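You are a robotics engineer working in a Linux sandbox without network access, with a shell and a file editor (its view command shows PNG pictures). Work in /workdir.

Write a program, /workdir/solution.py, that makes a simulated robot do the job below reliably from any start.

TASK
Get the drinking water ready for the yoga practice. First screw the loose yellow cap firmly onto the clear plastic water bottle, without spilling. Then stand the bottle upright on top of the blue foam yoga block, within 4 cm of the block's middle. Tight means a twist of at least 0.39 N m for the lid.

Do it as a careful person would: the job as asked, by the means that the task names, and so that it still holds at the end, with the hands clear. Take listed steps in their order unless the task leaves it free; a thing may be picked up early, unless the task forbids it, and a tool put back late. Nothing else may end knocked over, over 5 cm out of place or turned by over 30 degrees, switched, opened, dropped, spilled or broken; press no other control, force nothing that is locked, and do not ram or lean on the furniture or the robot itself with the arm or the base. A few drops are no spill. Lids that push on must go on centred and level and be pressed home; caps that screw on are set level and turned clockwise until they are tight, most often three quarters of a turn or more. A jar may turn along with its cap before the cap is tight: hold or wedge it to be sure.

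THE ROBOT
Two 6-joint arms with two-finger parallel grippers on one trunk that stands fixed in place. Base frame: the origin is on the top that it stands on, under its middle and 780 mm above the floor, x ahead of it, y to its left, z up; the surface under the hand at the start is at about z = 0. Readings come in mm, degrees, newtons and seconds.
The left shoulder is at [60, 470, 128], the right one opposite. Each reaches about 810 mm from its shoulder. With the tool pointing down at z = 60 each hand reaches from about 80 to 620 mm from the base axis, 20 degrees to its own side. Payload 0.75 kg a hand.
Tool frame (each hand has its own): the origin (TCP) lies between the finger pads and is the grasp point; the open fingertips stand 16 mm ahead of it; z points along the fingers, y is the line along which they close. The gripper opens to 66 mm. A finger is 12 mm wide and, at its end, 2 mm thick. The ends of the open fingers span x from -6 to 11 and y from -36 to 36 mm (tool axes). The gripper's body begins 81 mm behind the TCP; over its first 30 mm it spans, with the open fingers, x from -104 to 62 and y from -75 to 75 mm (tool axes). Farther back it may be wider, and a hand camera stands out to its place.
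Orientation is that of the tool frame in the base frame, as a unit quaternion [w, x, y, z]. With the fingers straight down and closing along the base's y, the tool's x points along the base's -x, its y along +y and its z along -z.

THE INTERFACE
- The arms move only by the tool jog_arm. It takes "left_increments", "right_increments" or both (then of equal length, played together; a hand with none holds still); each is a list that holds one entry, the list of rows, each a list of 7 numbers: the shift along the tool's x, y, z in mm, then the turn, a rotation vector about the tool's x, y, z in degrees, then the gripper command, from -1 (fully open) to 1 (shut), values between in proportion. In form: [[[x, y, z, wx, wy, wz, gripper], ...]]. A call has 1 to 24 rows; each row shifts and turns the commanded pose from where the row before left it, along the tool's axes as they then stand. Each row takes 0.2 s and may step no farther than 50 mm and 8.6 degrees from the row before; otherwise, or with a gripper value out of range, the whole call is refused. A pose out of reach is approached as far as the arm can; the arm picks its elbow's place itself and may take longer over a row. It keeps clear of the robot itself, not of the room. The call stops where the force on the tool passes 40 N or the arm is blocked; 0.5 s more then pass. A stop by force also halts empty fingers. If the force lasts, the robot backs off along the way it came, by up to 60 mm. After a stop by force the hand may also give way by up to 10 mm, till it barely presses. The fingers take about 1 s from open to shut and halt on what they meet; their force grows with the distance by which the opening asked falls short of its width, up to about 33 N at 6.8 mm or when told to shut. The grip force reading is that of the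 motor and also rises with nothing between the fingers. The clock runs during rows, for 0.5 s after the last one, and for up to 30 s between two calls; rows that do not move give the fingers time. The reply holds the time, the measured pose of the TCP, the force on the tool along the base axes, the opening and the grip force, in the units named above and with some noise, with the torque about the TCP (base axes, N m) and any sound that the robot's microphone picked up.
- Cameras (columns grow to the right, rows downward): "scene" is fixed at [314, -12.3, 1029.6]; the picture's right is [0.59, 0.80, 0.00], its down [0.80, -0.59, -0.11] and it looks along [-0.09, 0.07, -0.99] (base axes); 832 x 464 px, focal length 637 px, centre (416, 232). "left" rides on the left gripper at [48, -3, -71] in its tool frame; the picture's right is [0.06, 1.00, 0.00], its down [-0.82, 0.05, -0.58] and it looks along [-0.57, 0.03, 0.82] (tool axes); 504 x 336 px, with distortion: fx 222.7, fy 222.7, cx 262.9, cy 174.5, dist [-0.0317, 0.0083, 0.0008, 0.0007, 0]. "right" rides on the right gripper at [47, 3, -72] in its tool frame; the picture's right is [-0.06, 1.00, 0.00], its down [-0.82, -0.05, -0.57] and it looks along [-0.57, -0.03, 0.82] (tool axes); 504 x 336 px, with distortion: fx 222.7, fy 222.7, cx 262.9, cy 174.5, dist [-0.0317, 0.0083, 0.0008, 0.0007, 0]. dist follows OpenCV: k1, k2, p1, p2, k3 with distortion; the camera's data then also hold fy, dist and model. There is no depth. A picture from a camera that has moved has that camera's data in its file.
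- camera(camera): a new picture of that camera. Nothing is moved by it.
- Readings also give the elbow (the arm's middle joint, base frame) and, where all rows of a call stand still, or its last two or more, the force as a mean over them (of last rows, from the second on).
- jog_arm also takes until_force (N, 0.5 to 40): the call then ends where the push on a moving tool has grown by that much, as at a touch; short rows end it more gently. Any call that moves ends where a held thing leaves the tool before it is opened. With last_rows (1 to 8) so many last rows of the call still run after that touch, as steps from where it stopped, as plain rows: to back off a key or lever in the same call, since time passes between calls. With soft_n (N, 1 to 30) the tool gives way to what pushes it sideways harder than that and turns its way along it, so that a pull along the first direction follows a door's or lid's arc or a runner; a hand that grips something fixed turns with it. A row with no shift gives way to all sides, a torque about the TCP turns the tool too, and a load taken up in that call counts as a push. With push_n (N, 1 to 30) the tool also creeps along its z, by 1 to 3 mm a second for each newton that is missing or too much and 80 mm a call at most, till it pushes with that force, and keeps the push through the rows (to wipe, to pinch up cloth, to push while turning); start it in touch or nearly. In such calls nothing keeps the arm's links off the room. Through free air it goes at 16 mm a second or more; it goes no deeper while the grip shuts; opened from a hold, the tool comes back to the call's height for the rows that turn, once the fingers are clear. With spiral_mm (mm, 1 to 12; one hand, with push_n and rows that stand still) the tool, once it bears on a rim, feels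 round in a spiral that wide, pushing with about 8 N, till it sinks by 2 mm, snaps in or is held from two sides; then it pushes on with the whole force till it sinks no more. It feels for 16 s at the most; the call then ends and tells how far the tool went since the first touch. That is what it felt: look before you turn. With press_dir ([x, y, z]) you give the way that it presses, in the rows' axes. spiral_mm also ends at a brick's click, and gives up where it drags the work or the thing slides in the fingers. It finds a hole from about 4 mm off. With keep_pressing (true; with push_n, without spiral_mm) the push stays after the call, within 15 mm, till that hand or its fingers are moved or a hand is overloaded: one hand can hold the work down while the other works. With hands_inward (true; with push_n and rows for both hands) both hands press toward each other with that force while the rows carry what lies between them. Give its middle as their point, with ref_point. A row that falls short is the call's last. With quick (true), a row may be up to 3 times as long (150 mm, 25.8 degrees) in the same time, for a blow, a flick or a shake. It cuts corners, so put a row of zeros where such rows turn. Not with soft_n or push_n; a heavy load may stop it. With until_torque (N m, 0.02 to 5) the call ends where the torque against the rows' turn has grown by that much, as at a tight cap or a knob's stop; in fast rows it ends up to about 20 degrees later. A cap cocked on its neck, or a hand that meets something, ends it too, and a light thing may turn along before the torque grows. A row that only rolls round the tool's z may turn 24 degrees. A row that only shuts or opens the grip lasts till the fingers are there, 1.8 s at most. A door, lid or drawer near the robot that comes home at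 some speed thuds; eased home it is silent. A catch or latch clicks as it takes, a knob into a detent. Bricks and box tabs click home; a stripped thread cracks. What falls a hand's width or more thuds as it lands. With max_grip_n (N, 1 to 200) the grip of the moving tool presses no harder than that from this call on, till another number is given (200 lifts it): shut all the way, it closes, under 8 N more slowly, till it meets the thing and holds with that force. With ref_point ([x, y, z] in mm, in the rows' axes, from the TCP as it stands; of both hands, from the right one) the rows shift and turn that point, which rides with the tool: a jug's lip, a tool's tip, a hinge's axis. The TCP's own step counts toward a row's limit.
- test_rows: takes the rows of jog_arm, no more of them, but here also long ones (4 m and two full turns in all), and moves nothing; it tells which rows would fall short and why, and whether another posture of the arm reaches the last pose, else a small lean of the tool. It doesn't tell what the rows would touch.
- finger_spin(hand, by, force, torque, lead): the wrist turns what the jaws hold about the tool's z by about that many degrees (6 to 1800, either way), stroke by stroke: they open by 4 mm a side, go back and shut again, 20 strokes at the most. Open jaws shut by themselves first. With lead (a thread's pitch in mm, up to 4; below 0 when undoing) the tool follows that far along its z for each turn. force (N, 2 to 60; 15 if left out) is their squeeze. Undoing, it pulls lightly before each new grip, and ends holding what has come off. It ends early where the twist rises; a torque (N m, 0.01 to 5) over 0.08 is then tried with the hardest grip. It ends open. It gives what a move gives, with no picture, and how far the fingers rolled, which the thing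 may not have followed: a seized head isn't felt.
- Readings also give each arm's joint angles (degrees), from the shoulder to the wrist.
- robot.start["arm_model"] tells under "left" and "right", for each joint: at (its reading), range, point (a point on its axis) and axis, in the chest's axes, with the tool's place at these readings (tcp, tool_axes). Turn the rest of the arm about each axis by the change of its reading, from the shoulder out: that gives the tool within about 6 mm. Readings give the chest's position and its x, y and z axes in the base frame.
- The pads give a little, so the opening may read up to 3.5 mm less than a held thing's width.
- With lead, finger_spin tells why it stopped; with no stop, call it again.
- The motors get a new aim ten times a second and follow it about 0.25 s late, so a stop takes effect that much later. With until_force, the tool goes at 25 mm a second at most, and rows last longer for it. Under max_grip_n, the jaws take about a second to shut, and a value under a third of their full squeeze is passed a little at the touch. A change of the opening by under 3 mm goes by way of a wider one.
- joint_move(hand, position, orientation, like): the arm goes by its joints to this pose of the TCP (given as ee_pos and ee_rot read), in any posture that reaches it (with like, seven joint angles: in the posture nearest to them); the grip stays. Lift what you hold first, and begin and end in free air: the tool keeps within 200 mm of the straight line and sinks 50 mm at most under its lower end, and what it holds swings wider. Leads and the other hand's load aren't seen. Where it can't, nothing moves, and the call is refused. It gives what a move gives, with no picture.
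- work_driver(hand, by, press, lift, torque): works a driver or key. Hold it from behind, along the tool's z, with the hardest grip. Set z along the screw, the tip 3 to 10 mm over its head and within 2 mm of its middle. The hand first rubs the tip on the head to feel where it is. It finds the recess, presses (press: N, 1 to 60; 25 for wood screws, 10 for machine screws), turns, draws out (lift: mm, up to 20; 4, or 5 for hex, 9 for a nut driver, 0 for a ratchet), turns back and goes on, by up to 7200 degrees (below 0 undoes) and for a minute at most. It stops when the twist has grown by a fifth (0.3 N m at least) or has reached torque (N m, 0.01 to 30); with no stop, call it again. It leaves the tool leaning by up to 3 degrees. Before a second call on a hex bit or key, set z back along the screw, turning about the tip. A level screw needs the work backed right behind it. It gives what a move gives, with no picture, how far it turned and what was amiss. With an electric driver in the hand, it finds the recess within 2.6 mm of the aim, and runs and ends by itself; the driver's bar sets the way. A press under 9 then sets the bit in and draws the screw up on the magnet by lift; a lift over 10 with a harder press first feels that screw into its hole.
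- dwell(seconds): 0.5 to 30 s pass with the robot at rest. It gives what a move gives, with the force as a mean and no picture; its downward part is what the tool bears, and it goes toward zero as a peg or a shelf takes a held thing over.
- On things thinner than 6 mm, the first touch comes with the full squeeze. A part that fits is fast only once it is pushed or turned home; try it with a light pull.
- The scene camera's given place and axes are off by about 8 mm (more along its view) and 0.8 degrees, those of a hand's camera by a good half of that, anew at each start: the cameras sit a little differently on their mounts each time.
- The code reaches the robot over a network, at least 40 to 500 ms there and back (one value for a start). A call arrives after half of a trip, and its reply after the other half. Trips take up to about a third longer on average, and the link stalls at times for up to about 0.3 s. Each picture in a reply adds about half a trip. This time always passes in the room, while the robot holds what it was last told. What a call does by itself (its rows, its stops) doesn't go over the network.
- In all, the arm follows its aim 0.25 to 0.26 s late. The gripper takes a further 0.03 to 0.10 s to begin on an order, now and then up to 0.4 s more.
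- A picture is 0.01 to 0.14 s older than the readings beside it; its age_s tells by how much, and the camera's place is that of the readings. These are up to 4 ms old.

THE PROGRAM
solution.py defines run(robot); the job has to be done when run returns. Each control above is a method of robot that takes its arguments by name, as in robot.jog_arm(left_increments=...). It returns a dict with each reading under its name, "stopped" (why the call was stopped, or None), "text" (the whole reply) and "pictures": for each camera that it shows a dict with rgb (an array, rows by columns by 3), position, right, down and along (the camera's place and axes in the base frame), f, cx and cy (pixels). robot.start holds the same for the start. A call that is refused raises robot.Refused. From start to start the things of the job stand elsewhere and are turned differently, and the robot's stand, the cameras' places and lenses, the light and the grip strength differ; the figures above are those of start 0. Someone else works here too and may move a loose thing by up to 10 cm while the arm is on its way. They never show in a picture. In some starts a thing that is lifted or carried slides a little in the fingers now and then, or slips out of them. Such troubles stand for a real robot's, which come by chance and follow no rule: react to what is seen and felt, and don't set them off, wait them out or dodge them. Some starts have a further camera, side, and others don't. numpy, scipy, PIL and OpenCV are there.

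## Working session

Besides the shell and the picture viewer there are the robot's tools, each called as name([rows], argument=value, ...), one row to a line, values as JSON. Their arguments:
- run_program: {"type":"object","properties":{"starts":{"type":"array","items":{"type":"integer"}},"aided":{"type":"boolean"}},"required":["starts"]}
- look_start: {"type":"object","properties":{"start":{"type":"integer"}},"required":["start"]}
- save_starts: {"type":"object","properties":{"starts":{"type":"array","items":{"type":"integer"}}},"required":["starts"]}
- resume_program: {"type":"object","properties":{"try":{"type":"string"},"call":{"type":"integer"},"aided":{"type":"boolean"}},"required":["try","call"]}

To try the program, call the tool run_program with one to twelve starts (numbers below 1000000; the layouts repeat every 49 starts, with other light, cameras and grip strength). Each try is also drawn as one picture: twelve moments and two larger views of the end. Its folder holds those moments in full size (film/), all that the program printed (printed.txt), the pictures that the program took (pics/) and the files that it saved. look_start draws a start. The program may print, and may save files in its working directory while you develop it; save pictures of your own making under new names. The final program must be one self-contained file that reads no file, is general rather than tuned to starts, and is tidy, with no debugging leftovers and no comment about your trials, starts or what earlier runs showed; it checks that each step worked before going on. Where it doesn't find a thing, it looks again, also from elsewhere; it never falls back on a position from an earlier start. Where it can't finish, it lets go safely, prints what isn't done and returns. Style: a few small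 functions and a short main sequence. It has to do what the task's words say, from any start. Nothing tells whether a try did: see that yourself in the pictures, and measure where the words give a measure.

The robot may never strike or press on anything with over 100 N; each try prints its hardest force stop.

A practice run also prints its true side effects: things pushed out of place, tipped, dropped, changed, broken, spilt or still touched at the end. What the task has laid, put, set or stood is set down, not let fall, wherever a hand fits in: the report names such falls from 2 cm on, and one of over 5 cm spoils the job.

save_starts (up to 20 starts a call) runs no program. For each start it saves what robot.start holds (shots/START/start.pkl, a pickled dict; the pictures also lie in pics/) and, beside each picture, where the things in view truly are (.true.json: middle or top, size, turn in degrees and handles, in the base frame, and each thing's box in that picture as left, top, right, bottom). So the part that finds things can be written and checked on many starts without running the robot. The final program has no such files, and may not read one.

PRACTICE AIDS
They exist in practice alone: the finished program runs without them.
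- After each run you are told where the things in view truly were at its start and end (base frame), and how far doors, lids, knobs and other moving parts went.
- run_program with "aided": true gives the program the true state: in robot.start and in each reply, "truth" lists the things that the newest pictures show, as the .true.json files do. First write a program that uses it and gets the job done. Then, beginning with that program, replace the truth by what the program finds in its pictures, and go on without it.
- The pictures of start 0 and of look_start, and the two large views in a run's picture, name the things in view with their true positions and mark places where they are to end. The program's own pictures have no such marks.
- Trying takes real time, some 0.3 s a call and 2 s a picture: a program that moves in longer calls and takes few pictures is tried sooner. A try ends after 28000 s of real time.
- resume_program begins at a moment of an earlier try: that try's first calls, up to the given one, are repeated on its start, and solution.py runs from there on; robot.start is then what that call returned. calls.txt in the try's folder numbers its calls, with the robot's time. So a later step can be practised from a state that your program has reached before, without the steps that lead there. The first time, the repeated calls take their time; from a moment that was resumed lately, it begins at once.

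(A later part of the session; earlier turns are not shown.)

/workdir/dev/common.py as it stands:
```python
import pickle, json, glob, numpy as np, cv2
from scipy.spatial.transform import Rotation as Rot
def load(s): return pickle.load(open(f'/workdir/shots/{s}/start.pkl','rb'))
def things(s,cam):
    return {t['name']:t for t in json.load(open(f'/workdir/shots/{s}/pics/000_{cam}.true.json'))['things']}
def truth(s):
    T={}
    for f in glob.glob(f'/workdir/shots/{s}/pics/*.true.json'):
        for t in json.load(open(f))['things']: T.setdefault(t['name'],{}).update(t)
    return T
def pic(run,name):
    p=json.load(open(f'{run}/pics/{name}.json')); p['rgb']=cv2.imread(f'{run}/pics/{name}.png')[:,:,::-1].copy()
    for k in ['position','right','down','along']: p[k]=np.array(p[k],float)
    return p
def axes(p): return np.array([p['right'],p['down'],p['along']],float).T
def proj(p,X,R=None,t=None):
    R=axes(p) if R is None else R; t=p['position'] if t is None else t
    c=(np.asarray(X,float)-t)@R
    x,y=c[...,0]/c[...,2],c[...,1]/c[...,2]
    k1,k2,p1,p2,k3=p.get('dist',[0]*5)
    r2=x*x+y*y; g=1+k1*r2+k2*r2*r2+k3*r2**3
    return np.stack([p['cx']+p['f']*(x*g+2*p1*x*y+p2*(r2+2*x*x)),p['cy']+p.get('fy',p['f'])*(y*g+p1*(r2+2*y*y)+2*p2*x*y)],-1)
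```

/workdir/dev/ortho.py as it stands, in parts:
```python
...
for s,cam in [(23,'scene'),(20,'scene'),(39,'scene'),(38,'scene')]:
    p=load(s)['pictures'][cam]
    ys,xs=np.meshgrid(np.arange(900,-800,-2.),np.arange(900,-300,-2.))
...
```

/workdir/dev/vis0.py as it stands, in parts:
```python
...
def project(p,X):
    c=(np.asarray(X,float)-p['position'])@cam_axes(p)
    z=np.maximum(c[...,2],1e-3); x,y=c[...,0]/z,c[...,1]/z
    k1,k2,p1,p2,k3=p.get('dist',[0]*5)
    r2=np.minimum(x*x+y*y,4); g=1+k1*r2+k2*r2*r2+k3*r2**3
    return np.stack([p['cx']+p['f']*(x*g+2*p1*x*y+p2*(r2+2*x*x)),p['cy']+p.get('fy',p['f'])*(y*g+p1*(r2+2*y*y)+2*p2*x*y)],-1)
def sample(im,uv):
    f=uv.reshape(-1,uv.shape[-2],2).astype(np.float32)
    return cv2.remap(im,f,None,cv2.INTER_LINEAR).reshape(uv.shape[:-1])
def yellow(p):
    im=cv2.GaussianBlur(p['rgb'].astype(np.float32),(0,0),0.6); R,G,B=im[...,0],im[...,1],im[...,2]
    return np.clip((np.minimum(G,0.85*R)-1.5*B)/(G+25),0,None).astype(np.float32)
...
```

```bash
cd /workdir/dev; cat > tips.py <<'E'
from common import *
from vis0 import *
from scipy.optimize import minimize
np.set_printoptions(precision=2,suppress=True,linewidth=200)
def toolcam(d,h):
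    p=d['pictures'][h]; q=d[h+'_ee_rot']; R=Rot.from_quat(q[1:]+q[:1]).as_matrix(); t=np.array(d[h+'_ee_pos'])
    o=dict(p); o['position']=R.T@(p['position']-t)
    for k in('right','down','along'): o[k]=R.T@p[k]
    return o
def edges(m,w):
    xh,xl,th,sl,su=m; P=[];N=[]
    for s in(1,-1):
        y=s*w/2
        for a,b,n,k in [((xl,y,16),(xl-30*sl,y,-14),(-.7,-s*.7,0),12),((xh,y+s*th,16),(xh+30*.2,y+s*(th+30*su),-14),(.7,0,.7),12),((xl,y,16),(xh,y,16),(0,-s,0),6)]:
            for f in np.linspace(.12,.88,k): P.append(np.array(a)*(1-f)+np.array(b)*f); N.append(n)
    return np.array(P),np.array(N,float)
def dark(p): return cv2.GaussianBlur(np.clip(p['rgb'].astype(np.float32).max(2),20,110),(0,0),.8)
def score(p,im,P,N,T): return (sample(im,project(p,P+.6*N-T[:,None]))-sample(im,project(p,P-.6*N-T[:,None]))).mean(1)
def best(p,im,P,N):
    t=np.zeros(3)
    for r,n in[(9,25),(1,7),(.4,7),(.15,7)]:
        g=np.linspace(-r,r,n); T=t+np.stack(np.meshgrid(g,g,g),-1).reshape(-1,3); s=score(p,im,P,N,T); t=T[s.argmax()]
    return t,s.max()
D=[(s,h,toolcam(load(s),h),load(s)[h+'_width']) for s in range(40) for h in('left','right')]
IM=[dark(x[2]) for x in D]
m=np.array([6,-6,2,.18,.35])
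for it in range(5):
    R=[best(p,im,*edges(m,w)) for (s,h,p,w),im in zip(D,IM)]; T=np.array([r[0] for r in R]); S=np.array([r[1] for r in R])
    print(m,'mean',T.mean(0),'sd',T.std(0),'score',S.mean(),S.min())
    T2=T-[np.median(T[:,0])*.5,0,0]*np.array(it<4)
    f=lambda m:-sum(score(p,im,*edges(m,w),t[None])[0] for (s,h,p,w),im,t in list(zip(D,IM,T))[::3])
    m=minimize(f,m,method='Nelder-Mead',options=dict(maxfev=150)).x
print(T[::2].mean(0),T[1::2].mean(0),np.abs(T).max(0))
ims=[]
for i in list(np.argsort(S)[:4])+[1,3,5,7]:
    s,h,p,w=D[i]; P,N=edges(m,w); im=cv2.resize(p['rgb'][:,:,::-1],None,fx=3,fy=3,interpolation=cv2.INTER_CUBIC)
    for q in project(p,P-T[i]): cv2.circle(im,tuple(np.round(q*3+1).astype(int)),1,(0,255,0),-1)
    ims.append(im[330:600,360:1230]); print(s,h,T[i],S[i])
cv2.imwrite('m.png',np.vstack([np.hstack(ims[i:i+2]) for i in range(0,8,2)]))
E
time python3 tips.py
```

```text
[ 6.   -6.    2.    0.18  0.35] mean [-3.96  0.86  4.24] sd [3.13 2.93 4.19] score 45.810665 20.581343
[ 5.64 -6.18  1.85  0.16  0.42] mean [-3.81  0.87  3.41] sd [3.19 2.91 4.39] score 47.94626 23.790691
[ 5.47 -5.82  1.92  0.16  0.43] mean [-3.65  0.83  2.53] sd [3.3  2.88 4.56] score 50.981354 28.638062
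[ 5.31 -5.35  2.04  0.16  0.43] mean [-3.48  0.83  1.77] sd [3.32 2.88 4.59] score 54.194054 22.91903
[ 5.21 -4.92  2.1   0.17  0.43] mean [-3.39  0.81  1.38] sd [3.35 2.88 4.63] score 55.881947 26.55774
[-3.68  0.81  0.93] [-3.1   0.81  1.83] [10.55  6.88 10.15]
11 left [-10.55   4.87 -10.08] 26.55774
16 right [-9.52 -5.43 -0.7 ] 30.495068
38 left [-9.9   4.43  0.8 ] 40.212093
23 left [-3.13  0.8   8.48] 42.751854
0 right [-1.28 -3.88  0.25] 49.683376
1 right [-4.13 -1.35  9.3 ] 58.692905
2 right [-9.25  1.5   4.95] 58.649677
3 right [-6.6  -0.13  9.32] 64.354095
real	2m34.124s
user	2m7.456s
sys	0m30.114s
```

View /workdir/dev/m.png

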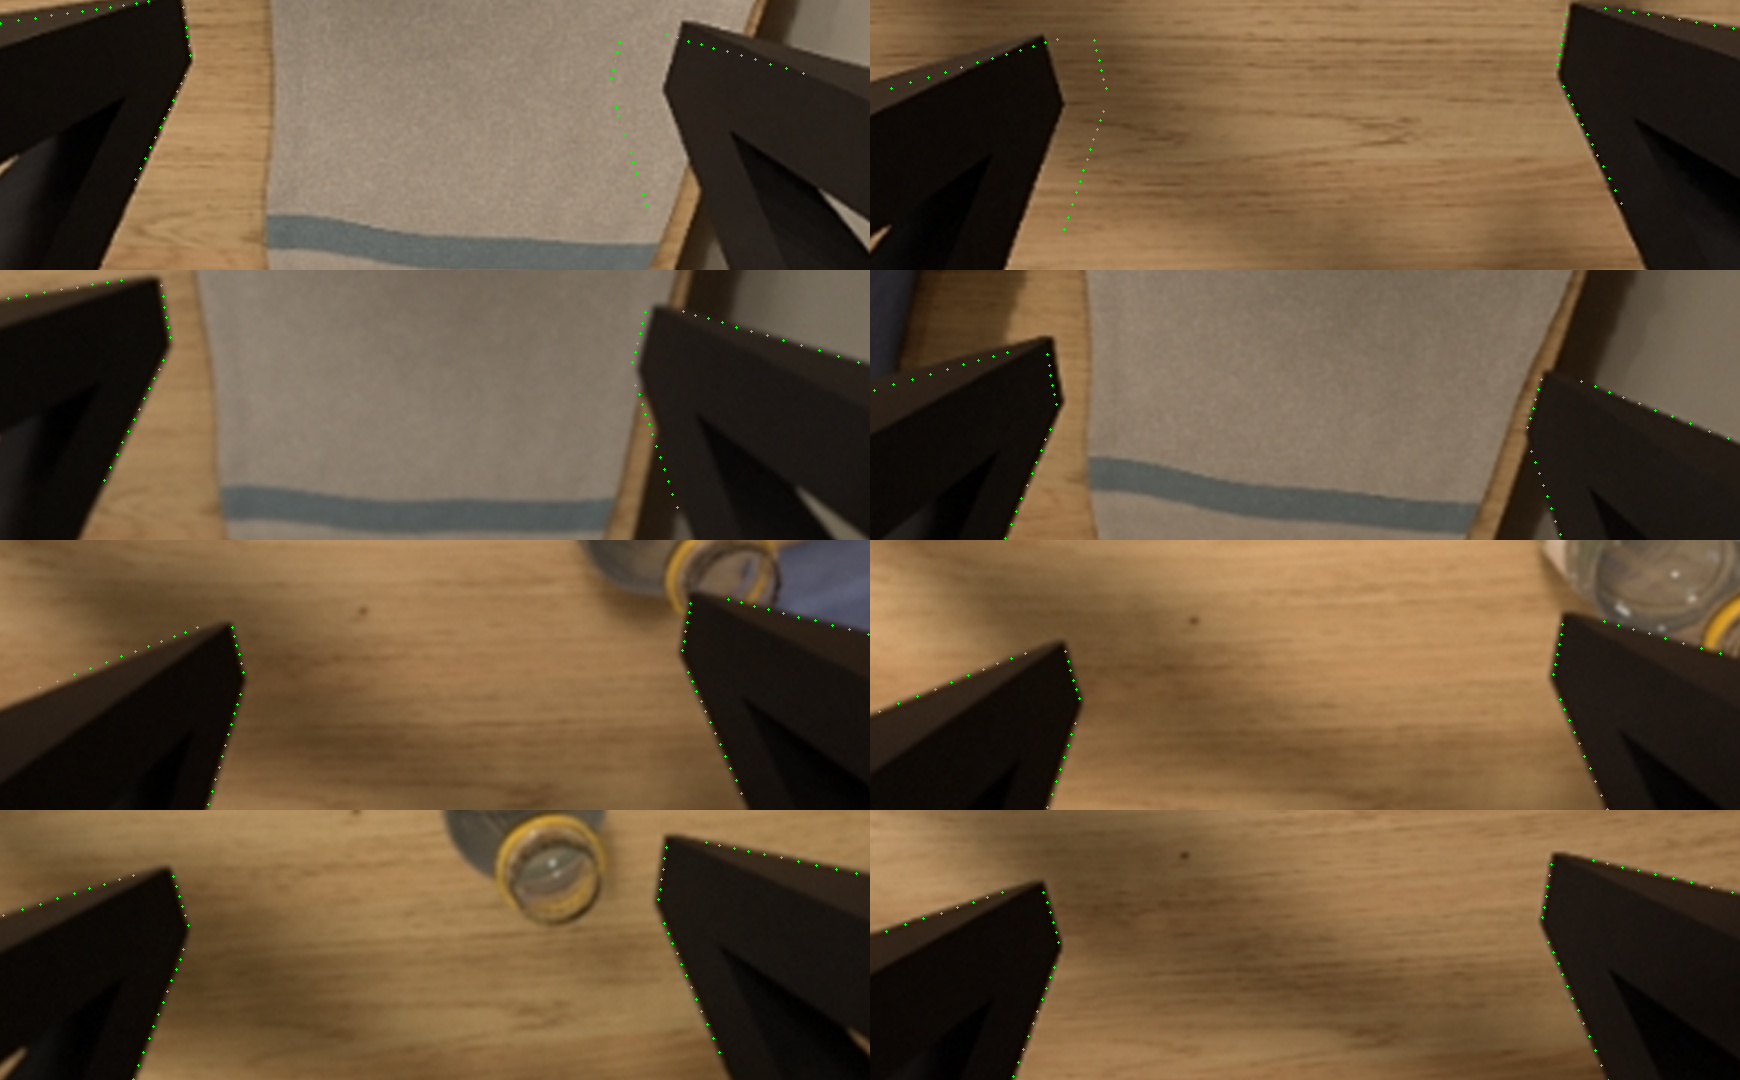

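```bash
cd /workdir/dev; cat > tips2.py <<'E'
exec(open('tips.py').read().split('def dark')[0].replace("for s in(1,-1):","for s in(1,-1):"))
def dark(p,s): return cv2.GaussianBlur(np.log(np.clip(p['rgb'].astype(np.float32).max(2),25,120)),(0,0),s)
def sc(p,im,P,N,T,k):
    v=np.clip(sample(im,project(p,P+k*N-T[:,None]))-sample(im,project(p,P-k*N-T[:,None])),-1,1).reshape(len(T),2,-1).mean(2)
    return v.min(1)+.5*v.mean(1)
def best(p,ims,P,N):
    t=np.zeros(3)
    for r,n,k in[(14,15,2),(2.4,7,1),(1,7,.6),(.4,7,.6),(.15,7,.6)]:
        g=np.linspace(-r,r,n); T=t+np.stack(np.meshgrid(g,g,g),-1).reshape(-1,3); s=sc(p,ims[k>1],P,N,T,k); t=T[s.argmax()]
    return t,s.max()
D=[(s,h,toolcam(load(s),h),load(s)[h+'_width']) for s in range(40) for h in('left','right')]
IM=[(dark(x[2],.8),dark(x[2],2)) for x in D]
m=np.array([8.6,-1.5,2.1,.17,.43])
for it in range(4):
    R=[best(p,im,*edges(m,w)) for (s,h,p,w),im in zip(D,IM)]; T=np.array([r[0] for r in R]); S=np.array([r[1] for r in R])
    print(m,'mean',T.mean(0),'sd',T.std(0),'score',S.mean(),np.sort(S)[:4])
    T2=T-T.mean(0)*[1,0,0]
    f=lambda m:-sum(sc(p,im[0],*edges(m,w),t[None],.6)[0] for (s,h,p,w),im,t in list(zip(D,IM,T2))[::3])
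    m=minimize(f,m,method='Nelder-Mead',options=dict(maxfev=200,initial_simplex=m+np.vstack([np.zeros(5),np.diag([.5,.5,.5,.03,.03])]))).x
print(T[::2].mean(0),T[1::2].mean(0),np.abs(T).max(0),T[16],T[17])
ims=[]
for r,n,c in[('007','013_left',(262,150)),('007','020_left',(262,208)),('009','061_left',(262,222)),('009','064_right',(262,85)),('009','067_right',(262,100))]:
    p=pic(f'../runs/{r}_start8',n); im=cv2.GaussianBlur(p['rgb'].astype(np.float32),(0,0),0.6); R,G,B=im[...,0],im[...,1],im[...,2]
    Y2=np.clip((np.minimum(G,0.85*R)-1.25*B)/(G+25),0,None)
    col=[p['rgb'][:,:,::-1]]+[np.repeat(np.clip(y*450,0,255).astype(np.uint8)[...,None],3,2) for y in(yellow(p),Y2)]
    ims.append(np.vstack([cv2.resize(a[c[1]-35:c[1]+35,c[0]-42:c[0]+42],None,fx=4,fy=4,interpolation=cv2.INTER_CUBIC) for a in col]))
cv2.imwrite('m.png',np.hstack(ims))
E
time python3 tips2.py
```

```text
[ 8.6  -1.5   2.1   0.17  0.43] mean [-0.06  0.78  1.59] sd [3.68 2.8  4.63] score 1.2530797 [0.92 0.94 0.98 0.99]
[ 8.65 -1.23  2.13  0.17  0.43] mean [0.05 0.79 1.47] sd [3.68 2.8  4.62] score 1.2561657 [0.93 0.95 0.98 0.99]
[ 8.6  -1.06  2.11  0.18  0.43] mean [0.03 0.79 1.41] sd [3.69 2.81 4.64] score 1.2571863 [0.93 0.95 0.98 0.99]
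[ 8.57 -1.02  2.17  0.18  0.43] mean [0.01 0.79 1.39] sd [3.69 2.81 4.64] score 1.2571287 [0.93 0.95 0.98 0.99]
[-0.31  0.7   0.95] [0.32 0.88 1.82] [12.13  6.93 11.48] [ 3.85 -1.9  -4.17] [ 3.33  0.33 -3.43]
real	0m45.189s
user	0m37.227s
sys	0m8.622s
```

View /workdir/dev/m.png

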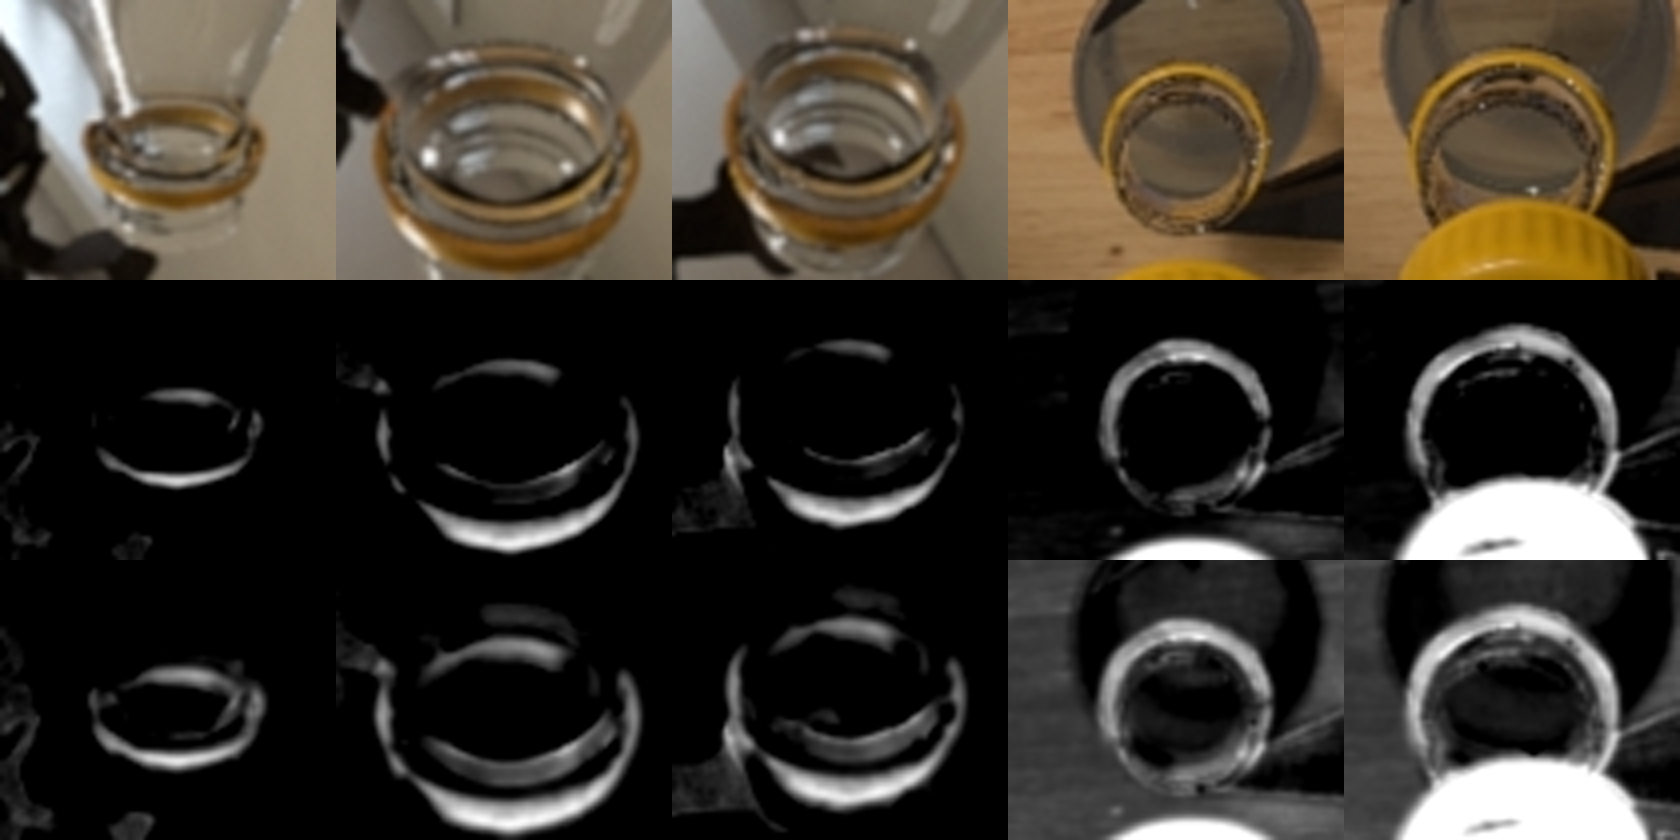

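```bash
cd /workdir; ls; ls dev runs; cat dev/common.py dev/lib0.py dev/lib1.py dev/vis0.py
```

```text
dev
pics
runs
shots
solution.py
start0
dev:
bottles.png
col.py
common.py
crop.py
e1.py
e2.py
e3.py
e4.py
e5.py
e6.py
e7.py
err0.py
last.sh
lib0.py
lib1.py
m.png
mont.py
ortho.py
sheet.py
sheet0.png
sheet1.png
sheet2.png
sheet3.png
t1.py
tips.py
tips2.py
vis0.py

runs:
002_start1
004_start0
005_start0
006_start8
007_start8
008_start8
009_start8
010_start8
011_start8
012_start8
import pickle, json, glob, numpy as np, cv2
from scipy.spatial.transform import Rotation as Rot
def load(s): return pickle.load(open(f'/workdir/shots/{s}/start.pkl','rb'))
def things(s,cam):
    return {t['name']:t for t in json.load(open(f'/workdir/shots/{s}/pics/000_{cam}.true.json'))['things']}
def truth(s):
    T={}
    for f in glob.glob(f'/workdir/shots/{s}/pics/*.true.json'):
        for t in json.load(open(f))['things']: T.setdefault(t['name'],{}).update(t)
    return T
def pic(run,name):
    p=json.load(open(f'{run}/pics/{name}.json')); p['rgb']=cv2.imread(f'{run}/pics/{name}.png')[:,:,::-1].copy()
    for k in ['position','right','down','along']: p[k]=np.array(p[k],float)
    return p
def axes(p): return np.array([p['right'],p['down'],p['along']],float).T
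def proj(p,X,R=None,t=None):
    R=axes(p) if R is None else R; t=p['position'] if t is None else t
    c=(np.asarray(X,float)-t)@R
    x,y=c[...,0]/c[...,2],c[...,1]/c[...,2]
    k1,k2,p1,p2,k3=p.get('dist',[0]*5)
    r2=x*x+y*y; g=1+k1*r2+k2*r2*r2+k3*r2**3
    return np.stack([p['cx']+p['f']*(x*g+2*p1*x*y+p2*(r2+2*x*x)),p['cy']+p.get('fy',p['f'])*(y*g+p1*(r2+2*y*y)+2*p2*x*y)],-1)
import numpy as np, cv2, time
from scipy.spatial.transform import Rotation as Rot
np.set_printoptions(precision=1,suppress=True,linewidth=200)
SH={'left':np.array([60.,470,128]),'right':np.array([60.,-470,128])}
def rz(a): return Rot.from_euler('z',a,degrees=True).as_matrix()
def tool(yaw,pitch):
    "yaw: heading; pitch: 90 = straight down, 0 = level"
    return rz(yaw)@Rot.from_euler('y',90+pitch,degrees=True).as_matrix()
def heading(h,p): d=np.array(p[:2])-SH[h][:2]; return np.degrees(np.arctan2(d[1],d[0]))
def rv(R): return Rot.from_matrix(R).as_rotvec(degrees=True)
class Bot:
    def __init__(s,robot):
        s.robot=robot; s.r=robot.start; s.grip={'left':-1,'right':-1}; s.truth={}; s.note(robot.start)
    def note(s,r):
        if 'left_ee_pos' in r: s.r=r
        for t in r.get('truth') or []: s.truth[t['name']]=t
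        return r
    def pos(s,h): return np.array(s.r[h+'_ee_pos'])
    def rot(s,h): q=s.r[h+'_ee_rot']; return Rot.from_quat(list(q[1:])+list(q[:1])).as_matrix()
    def jog(s,h,rows,**k):
        return s.note(s.robot.jog_arm(**{h+'_increments':[[[float(x) for x in r] for r in rows]]},**k))
    def step(s,h,d,w=np.zeros(3),mm=30,deg=7,hold=1,**k):
        R=s.rot(h); n=int(max(1,np.ceil(np.linalg.norm(d)/mm),np.ceil(np.linalg.norm(w)/deg))); rows=[]
        dR=Rot.from_rotvec(np.array(w)/n,degrees=True).as_matrix()
        for i in range(n):
            rows.append([*(R.T@np.array(d)/n),*(R.T@np.array(w)/n),s.grip[h]]); R=dR@R
        rows+=[[0]*6+[s.grip[h]]]*hold
        for i in range(0,len(rows),24):
            r=s.jog(h,rows[i:i+24],**k)
            if r['stopped']: print('STOP',r['stopped']); break
        return r
    def goto(s,h,p,R=None,tol=1.5,tries=5,**k):
        R=s.rot(h) if R is None else R
        for i in range(tries):
            d=np.array(p)-s.pos(h); w=rv(R@s.rot(h).T)
            if np.linalg.norm(d)<tol and np.linalg.norm(w)<max(1,tol/2): break
            r=s.step(h,d,w,**k)
            for key in r:
                if 'reach' in key: print(key,r[key])
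            if r['stopped']: break
        s.show(h,f'goto{i}')
    def show(s,h,tag=''):
        print(tag,h,s.r['t'],s.pos(h),'z',np.degrees(s.rot(h)[:,2]),'F',s.r[h+'_contact_force'],'M',s.r[h+'_moment'],'w',s.r[h+'_width'],s.r[h+'_finger_force'],'q',s.r[h+'_joint angles'])
    def look(s,c): return s.note(s.robot.camera(camera=c))['pictures'][c]
    def fingers(s,h,g,**k):
        s.grip[h]=g; return s.jog(h,[[0]*6+[g]]*2,**k)
    def tell(s,tag=''):
        print(tag,[(k[:5],t['centre'],t.get('yaw'),t.get('tilt')) for k,t in s.truth.items() if k in('lid','water bottle')])
def ik(h,p,R):
    w=np.array(p)-199.7*R[:,2]-SH[h]; hd=np.degrees(np.arctan2(w[1],w[0])); r=np.hypot(w[0],w[1]); D=np.hypot(r,w[2])
    a=np.degrees(np.arccos(np.clip((305.9**2+D*D-300**2)/(2*305.9*D),-1,1))); b=np.degrees(np.arccos(np.clip((300**2+D*D-305.9**2)/(2*300*D),-1,1)))
    ang=np.degrees(np.arctan2(r,w[2])); q2=ang-a-11.3; fore=ang+b
    M=(rz(hd)@Rot.from_euler('y',fore,degrees=True).as_matrix()).T@R
    q6=np.degrees(np.arctan2(M[0,2],M[2,2]))
    return [hd*(1 if h=='right' else -1),q2,0,fore-q2,0,q6,0]
def jmove(b,h,p,R):
    q=Rot.from_matrix(R).as_quat()
    r=b.note(b.robot.joint_move(hand=h,position=[float(x) for x in p],orientation=[float(x) for x in np.r_[q[3],q[:3]]],like=[float(x) for x in ik(h,p,R)]))
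    b.show(h,'jmove'); print(np.array(ik(h,p,R)))
def extra(r):
    print('  >>',[l for l in r['text'].split('\n') if not any(l.startswith(k) for k in ('t:','left_','right_','chest')) and 'joints allow' not in l])
def grip_for(w): return 1-2*w/66
import numpy as np, cv2
UP=np.array([0,0,1.])
def cam_axes(p): return np.array([p['right'],p['down'],p['along']],float).T
def project(p,X):
    c=(np.asarray(X,float)-p['position'])@cam_axes(p)
    z=np.maximum(c[...,2],1e-3); x,y=c[...,0]/z,c[...,1]/z
    k1,k2,p1,p2,k3=p.get('dist',[0]*5)
    r2=np.minimum(x*x+y*y,4); g=1+k1*r2+k2*r2*r2+k3*r2**3
    return np.stack([p['cx']+p['f']*(x*g+2*p1*x*y+p2*(r2+2*x*x)),p['cy']+p.get('fy',p['f'])*(y*g+p1*(r2+2*y*y)+2*p2*x*y)],-1)
def sample(im,uv):
    f=uv.reshape(-1,uv.shape[-2],2).astype(np.float32)
    return cv2.remap(im,f,None,cv2.INTER_LINEAR).reshape(uv.shape[:-1])
def yellow(p):
    im=cv2.GaussianBlur(p['rgb'].astype(np.float32),(0,0),0.6); R,G,B=im[...,0],im[...,1],im[...,2]
    return np.clip((np.minimum(G,0.85*R)-1.5*B)/(G+25),0,None).astype(np.float32)
def outline(p,c,r,h,up=UP,n=48):
    "points round an upright disc as seen from the camera, and the outward directions"
    v=p['position']-c; above=np.sign(v@up); e=v-up*(v@up); e/=np.linalg.norm(e)
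    a=(np.arange(n)+.5)*2*np.pi/n; d=np.outer(np.cos(a),e)+np.outer(np.sin(a),np.cross(up,e))
    near=(d@v>r)
    return d*r+np.outer(np.where(near,-h,h)*above,up),d,np.cos(a)
def search(p,score,c,lat,dep,levels=7,n=7):
    c=np.array(c,float)
        v=c-p['position']; v/=np.linalg.norm(v); e=np.cross(v,p['down']); e/=np.linalg.norm(e); f=np.cross(v,e)
        m=int(max(n,2*lat/1.0+1))|1 if i==0 else n; k=int(max(n,2*dep/6+1))|1 if i==0 else n
        g=np.stack(np.meshgrid(np.linspace(-lat,lat,m),np.linspace(-lat,lat,m),np.linspace(-dep,dep,k)),-1).reshape(-1,3)
        C=c+g@np.array([e,f,v]); s=np.concatenate([score(C[j:j+20000],c) for j in range(0,len(C),20000)]); c=C[s.argmax()]
        lat,dep=(1.5,8) if i==0 else (lat*.6,dep*.6)
    return c,s.max()
def fit_cap(p,c,lat=25,dep=20,up=UP):
    Y=yellow(p)
    def score(C,c):
        o,d,_=outline(p,c,16,5.5,up); w=1.2*np.linalg.norm(c-p['position'])/p['f']
        return (sample(Y,project(p,C[:,None]+o-w*d))-sample(Y,project(p,C[:,None]+o+w*d))).mean(1)
    return search(p,score,c,lat,dep)
def fit_ring(p,c,lat=25,dep=20,up=UP,arc=-1.1):
    Y=cv2.GaussianBlur(yellow(p),(0,0),0.7)
    def score(C,c):
        o,d,ca=outline(p,c,15,0,up); v=c-p['position']; v/=np.linalg.norm(v)
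        t=np.cross(up,d); nn=np.cross(t,v); nn/=np.linalg.norm(nn,axis=1)[:,None]; w=3.5
        W=np.where(ca>-.2,1,.4)*(ca>arc)
        on,a,b=[sample(Y,project(p,C[:,None]+o+k*w*nn)) for k in(0,1,-1)]
        return (on-(a+b)/2)@W/W.sum()
    return search(p,score,c,lat,dep)
```

```bash
cd /workdir; cat dev/e4.py dev/e5.py dev/e6.py dev/e7.py dev/tips2.py dev/last.sh dev/mont.py dev/ortho.py
```

```text
def on_plane(p,x,z): d=x-p['position']; return p['position']+d*(z-p['position'][2])/d[2]
def run(robot):
    b=Bot(robot); B=np.array(b.truth['water bottle']['centre']); C=np.array(b.truth['lid']['centre'])
    hd=heading('left',B); u=rz(hd)[:,0]
    b.goto('left',np.r_[SH['left'][:2],310]+u*300,tool(hd,90),tol=15)
    hd=heading('right',C); R=tool(hd-60,90); seen=[]
    for z in [170,50]:
        b.goto('right',[C[0],C[1],z],R); p=b.look('right'); x,s=fit_cap(p,C); x=on_plane(p,x,6.5); print('cap',x,s); seen.append(x)
    b.fingers('right',grip_for(50))
    b.goto('right',[x[0],x[1],28],R,mm=8); p=b.look('right'); x,s=fit_cap(p,x); x=on_plane(p,x,6.5); print('cap',x,s)
    extra(b.step('right',[x[0]-b.pos('right')[0],x[1]-b.pos('right')[1],-22],mm=2,hold=0,until_force=8)); b.show('right','touch')
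    b.goto('right',[x[0],x[1],b.pos('right')[2]+2.5],R,tol=1)
    b.fingers('right',1); b.show('right'); b.look('right'); b.tell('cap gripped')
    b.step('right',[0,0,60],mm=15); b.look('right'); b.tell('cap lifted')
    b.goto('right',[250,-260,265],R,tol=10)
    hd=heading('left',B)
    jmove(b,'left',np.r_[B[:2],240]-110*u,tool(hd,0))
    ring=np.r_[B[:2],199]
    for d in [110,60]:
        b.goto('left',np.r_[ring[:2],184]-d*u,tool(hd,0),tol=2); x,s=fit_ring(b.look('left'),ring,40); print('ring',x,s)
        n=np.cross(UP,u); ring=ring+n*((x-ring)@n)
    b.goto('left',np.r_[ring[:2],184],tool(hd,0),mm=10); x,s=fit_ring(b.look('left'),ring); print('ring',x,s)
    b.fingers('left',1); b.show('left')
    b.goto('left',np.r_[ring[:2],208],tool(hd,0),mm=6,tol=3); b.look('left'); b.tell('lifted')
    W=np.array([290,-120,b.pos('left')[2]]); hl=heading('left',W)
    b.goto('left',W,tool(hl,0),mm=10,tol=3); b.look('left'); b.tell('carried')
    extra(b.step('left',[0,0,-36],mm=3,hold=0,until_force=8)); b.show('left','down'); b.look('left'); b.tell()
    b.fingers('left',-1); b.look('left'); b.tell('released')
    p=b.pos('left'); b.goto('left',[p[0],p[1],160],tool(hl,0),mm=8); b.fingers('left',1); b.show('left'); b.look('left'); b.tell('held')
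    B=np.array(b.truth['water bottle']['centre']); R=tool(heading('right',B)-60,90)
    for z in [300,260]:
        b.goto('right',[B[0],B[1],z],R); b.look('right'); b.tell('hover')
    b.look('left'); b.look('scene'); b.look('side')
def run(robot):
    b=Bot(robot); b.grip={'left':1,'right':1}; R=b.rot('right'); p=b.pos('right'); R=tool(heading('right',p)-60,90)
    b.goto('right',[294.5,-122,238],R,mm=5,tol=1); b.look('right'); b.look('left'); b.tell('above')
    Z=[[0]*6+[1]]
    extra(b.jog('right',Z*5,push_n=8,spiral_mm=4)); b.show('right'); b.look('right'); b.look('left'); b.tell('pushed')
    for i in range(3):
        extra(b.note(robot.finger_spin(hand='right',by=720,force=25,torque=0.45,lead=3))); b.show('right'); b.show('left'); b.look('right'); b.look('left'); b.tell('spun')
def line(b,tag,r):
    t=b.truth; print(tag,b.r['t'],b.pos('right'),'q7',b.r['right_joint angles'][6],'F',b.r['right_contact_force'],'Mz',b.r['right_moment'][2],'L',b.r['left_moment'][2],'w',b.r['right_width'],'|',t['lid']['centre'],t['lid']['yaw'],t['lid']['tilt'],t['water bottle']['yaw'],r['stopped'] or '')
def run(robot):
    b=Bot(robot); b.grip={'left':1,'right':1}
    b.look('right'); print(b.truth['lid'])
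    for stroke in range(3):
        while b.r['right_joint angles'][6]<150:
            r=b.jog('right',[[0,0,0.1,0,0,12,1]]*2+[[0]*6+[1]]); b.look('right'); line(b,'turn',r)
            if abs(b.r['right_moment'][2])>.6: print(b.truth['lid']); return
        b.fingers('right',grip_for(46))
        r=b.jog('right',[[0,0,0,0,0,-24,grip_for(46)]]*10); line(b,'back',r)
        r=b.fingers('right',1); b.look('right'); line(b,'grip',r)
    print(b.truth['lid'])
def line(b,tag,r):
    t=b.truth; print(tag,b.pos('right'),'q7',b.r['right_joint angles'][6],'Mz',b.r['right_moment'][2],'L',b.r['left_moment'][2],'w',b.r['right_width'],b.r['left_width'],'|',t['lid']['centre'],t['lid']['yaw'],t['lid']['tilt'],t['water bottle']['yaw'],'rel',(t['lid']['yaw']-t['water bottle']['yaw'])%360,r['stopped'] or '',[r[k] for k in r if 'sound' in k or 'hear' in k])
def run(robot):
    b=Bot(robot); b.grip={'left':1,'right':1}
    for i in range(20):
        r=b.jog('right',[[0,0,0,0,0,4,1]]+[[0]*6+[1]]); b.look('right'); line(b,'turn',r)
    extra(r)
    r=b.fingers('right',grip_for(46)); b.look('right'); line(b,'open',r)
exec(open('tips.py').read().split('def dark')[0].replace("for s in(1,-1):","for s in(1,-1):"))
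def dark(p,s): return cv2.GaussianBlur(np.log(np.clip(p['rgb'].astype(np.float32).max(2),25,120)),(0,0),s)
def sc(p,im,P,N,T,k):
    v=np.clip(sample(im,project(p,P+k*N-T[:,None]))-sample(im,project(p,P-k*N-T[:,None])),-1,1).reshape(len(T),2,-1).mean(2)
    return v.min(1)+.5*v.mean(1)
def best(p,ims,P,N):
    t=np.zeros(3)
    for r,n,k in[(14,15,2),(2.4,7,1),(1,7,.6),(.4,7,.6),(.15,7,.6)]:
        g=np.linspace(-r,r,n); T=t+np.stack(np.meshgrid(g,g,g),-1).reshape(-1,3); s=sc(p,ims[k>1],P,N,T,k); t=T[s.argmax()]
    return t,s.max()
D=[(s,h,toolcam(load(s),h),load(s)[h+'_width']) for s in range(40) for h in('left','right')]
IM=[(dark(x[2],.8),dark(x[2],2)) for x in D]
m=np.array([8.6,-1.5,2.1,.17,.43])
for it in range(4):
    R=[best(p,im,*edges(m,w)) for (s,h,p,w),im in zip(D,IM)]; T=np.array([r[0] for r in R]); S=np.array([r[1] for r in R])
    print(m,'mean',T.mean(0),'sd',T.std(0),'score',S.mean(),np.sort(S)[:4])
    T2=T-T.mean(0)*[1,0,0]
    f=lambda m:-sum(sc(p,im[0],*edges(m,w),t[None],.6)[0] for (s,h,p,w),im,t in list(zip(D,IM,T2))[::3])
    m=minimize(f,m,method='Nelder-Mead',options=dict(maxfev=200,initial_simplex=m+np.vstack([np.zeros(5),np.diag([.5,.5,.5,.03,.03])]))).x
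print(T[::2].mean(0),T[1::2].mean(0),np.abs(T).max(0),T[16],T[17])
ims=[]
for r,n,c in[('007','013_left',(262,150)),('007','020_left',(262,208)),('009','061_left',(262,222)),('009','064_right',(262,85)),('009','067_right',(262,100))]:
    p=pic(f'../runs/{r}_start8',n); im=cv2.GaussianBlur(p['rgb'].astype(np.float32),(0,0),0.6); R,G,B=im[...,0],im[...,1],im[...,2]
    Y2=np.clip((np.minimum(G,0.85*R)-1.25*B)/(G+25),0,None)
    col=[p['rgb'][:,:,::-1]]+[np.repeat(np.clip(y*450,0,255).astype(np.uint8)[...,None],3,2) for y in(yellow(p),Y2)]
    ims.append(np.vstack([cv2.resize(a[c[1]-35:c[1]+35,c[0]-42:c[0]+42],None,fx=4,fy=4,interpolation=cv2.INTER_CUBIC) for a in col]))
cv2.imwrite('m.png',np.hstack(ims))
#!/bin/bash
ls -d /workdir/runs/* | tail -${1:-1}
import sys,cv2,glob,numpy as np,os
out,cols,scale=sys.argv[1],int(sys.argv[2]),float(sys.argv[3]); ims=[]
W,H=int(504*scale),int(336*scale)
for f in sys.argv[4:]:
    im=cv2.imread(f); k=min(W/im.shape[1],H/im.shape[0]); im=cv2.resize(im,None,fx=k,fy=k,interpolation=cv2.INTER_AREA if k<1 else cv2.INTER_CUBIC)
    c=np.zeros((H,W,3),np.uint8); c[:im.shape[0],:im.shape[1]]=im[:H,:W]
    tag=os.path.basename(f)[:-4]
    if 'start' in f: tag=f.split('start')[-1].split('/')[0]+':'+tag
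    cv2.putText(c,tag,(3,H-6),0,0.5,(0,255,0),1); ims.append(c)
while len(ims)%cols: ims.append(np.zeros_like(ims[0]))
cv2.imwrite(out,np.vstack([np.hstack(ims[i:i+cols]) for i in range(0,len(ims),cols)]))
from common import *
ims=[]
for s,cam in [(23,'scene'),(20,'scene'),(39,'scene'),(38,'scene')]:
    p=load(s)['pictures'][cam]
    ys,xs=np.meshgrid(np.arange(900,-800,-2.),np.arange(900,-300,-2.))
    uv=proj(p,np.stack([xs,ys,0*xs],-1)).astype(np.float32)
    a=cv2.remap(p['rgb'][:,:,::-1],uv[...,0],uv[...,1],cv2.INTER_CUBIC)
    for y in range(-700,900,100): cv2.line(a,((900-y)//2,0),((900-y)//2,600),(0,255,0),1); cv2.putText(a,str(y),((900-y)//2+2,12),0,.4,(0,255,255),1)
    for x in range(-200,900,100): cv2.line(a,(0,(900-x)//2),(30,(900-x)//2),(0,255,0),1); cv2.putText(a,str(x),(2,(900-x)//2-2),0,.4,(0,255,255),1)
    ims.append(a)
cv2.imwrite('m.png',np.vstack([np.hstack(ims[:2]),np.hstack(ims[2:])]))
```

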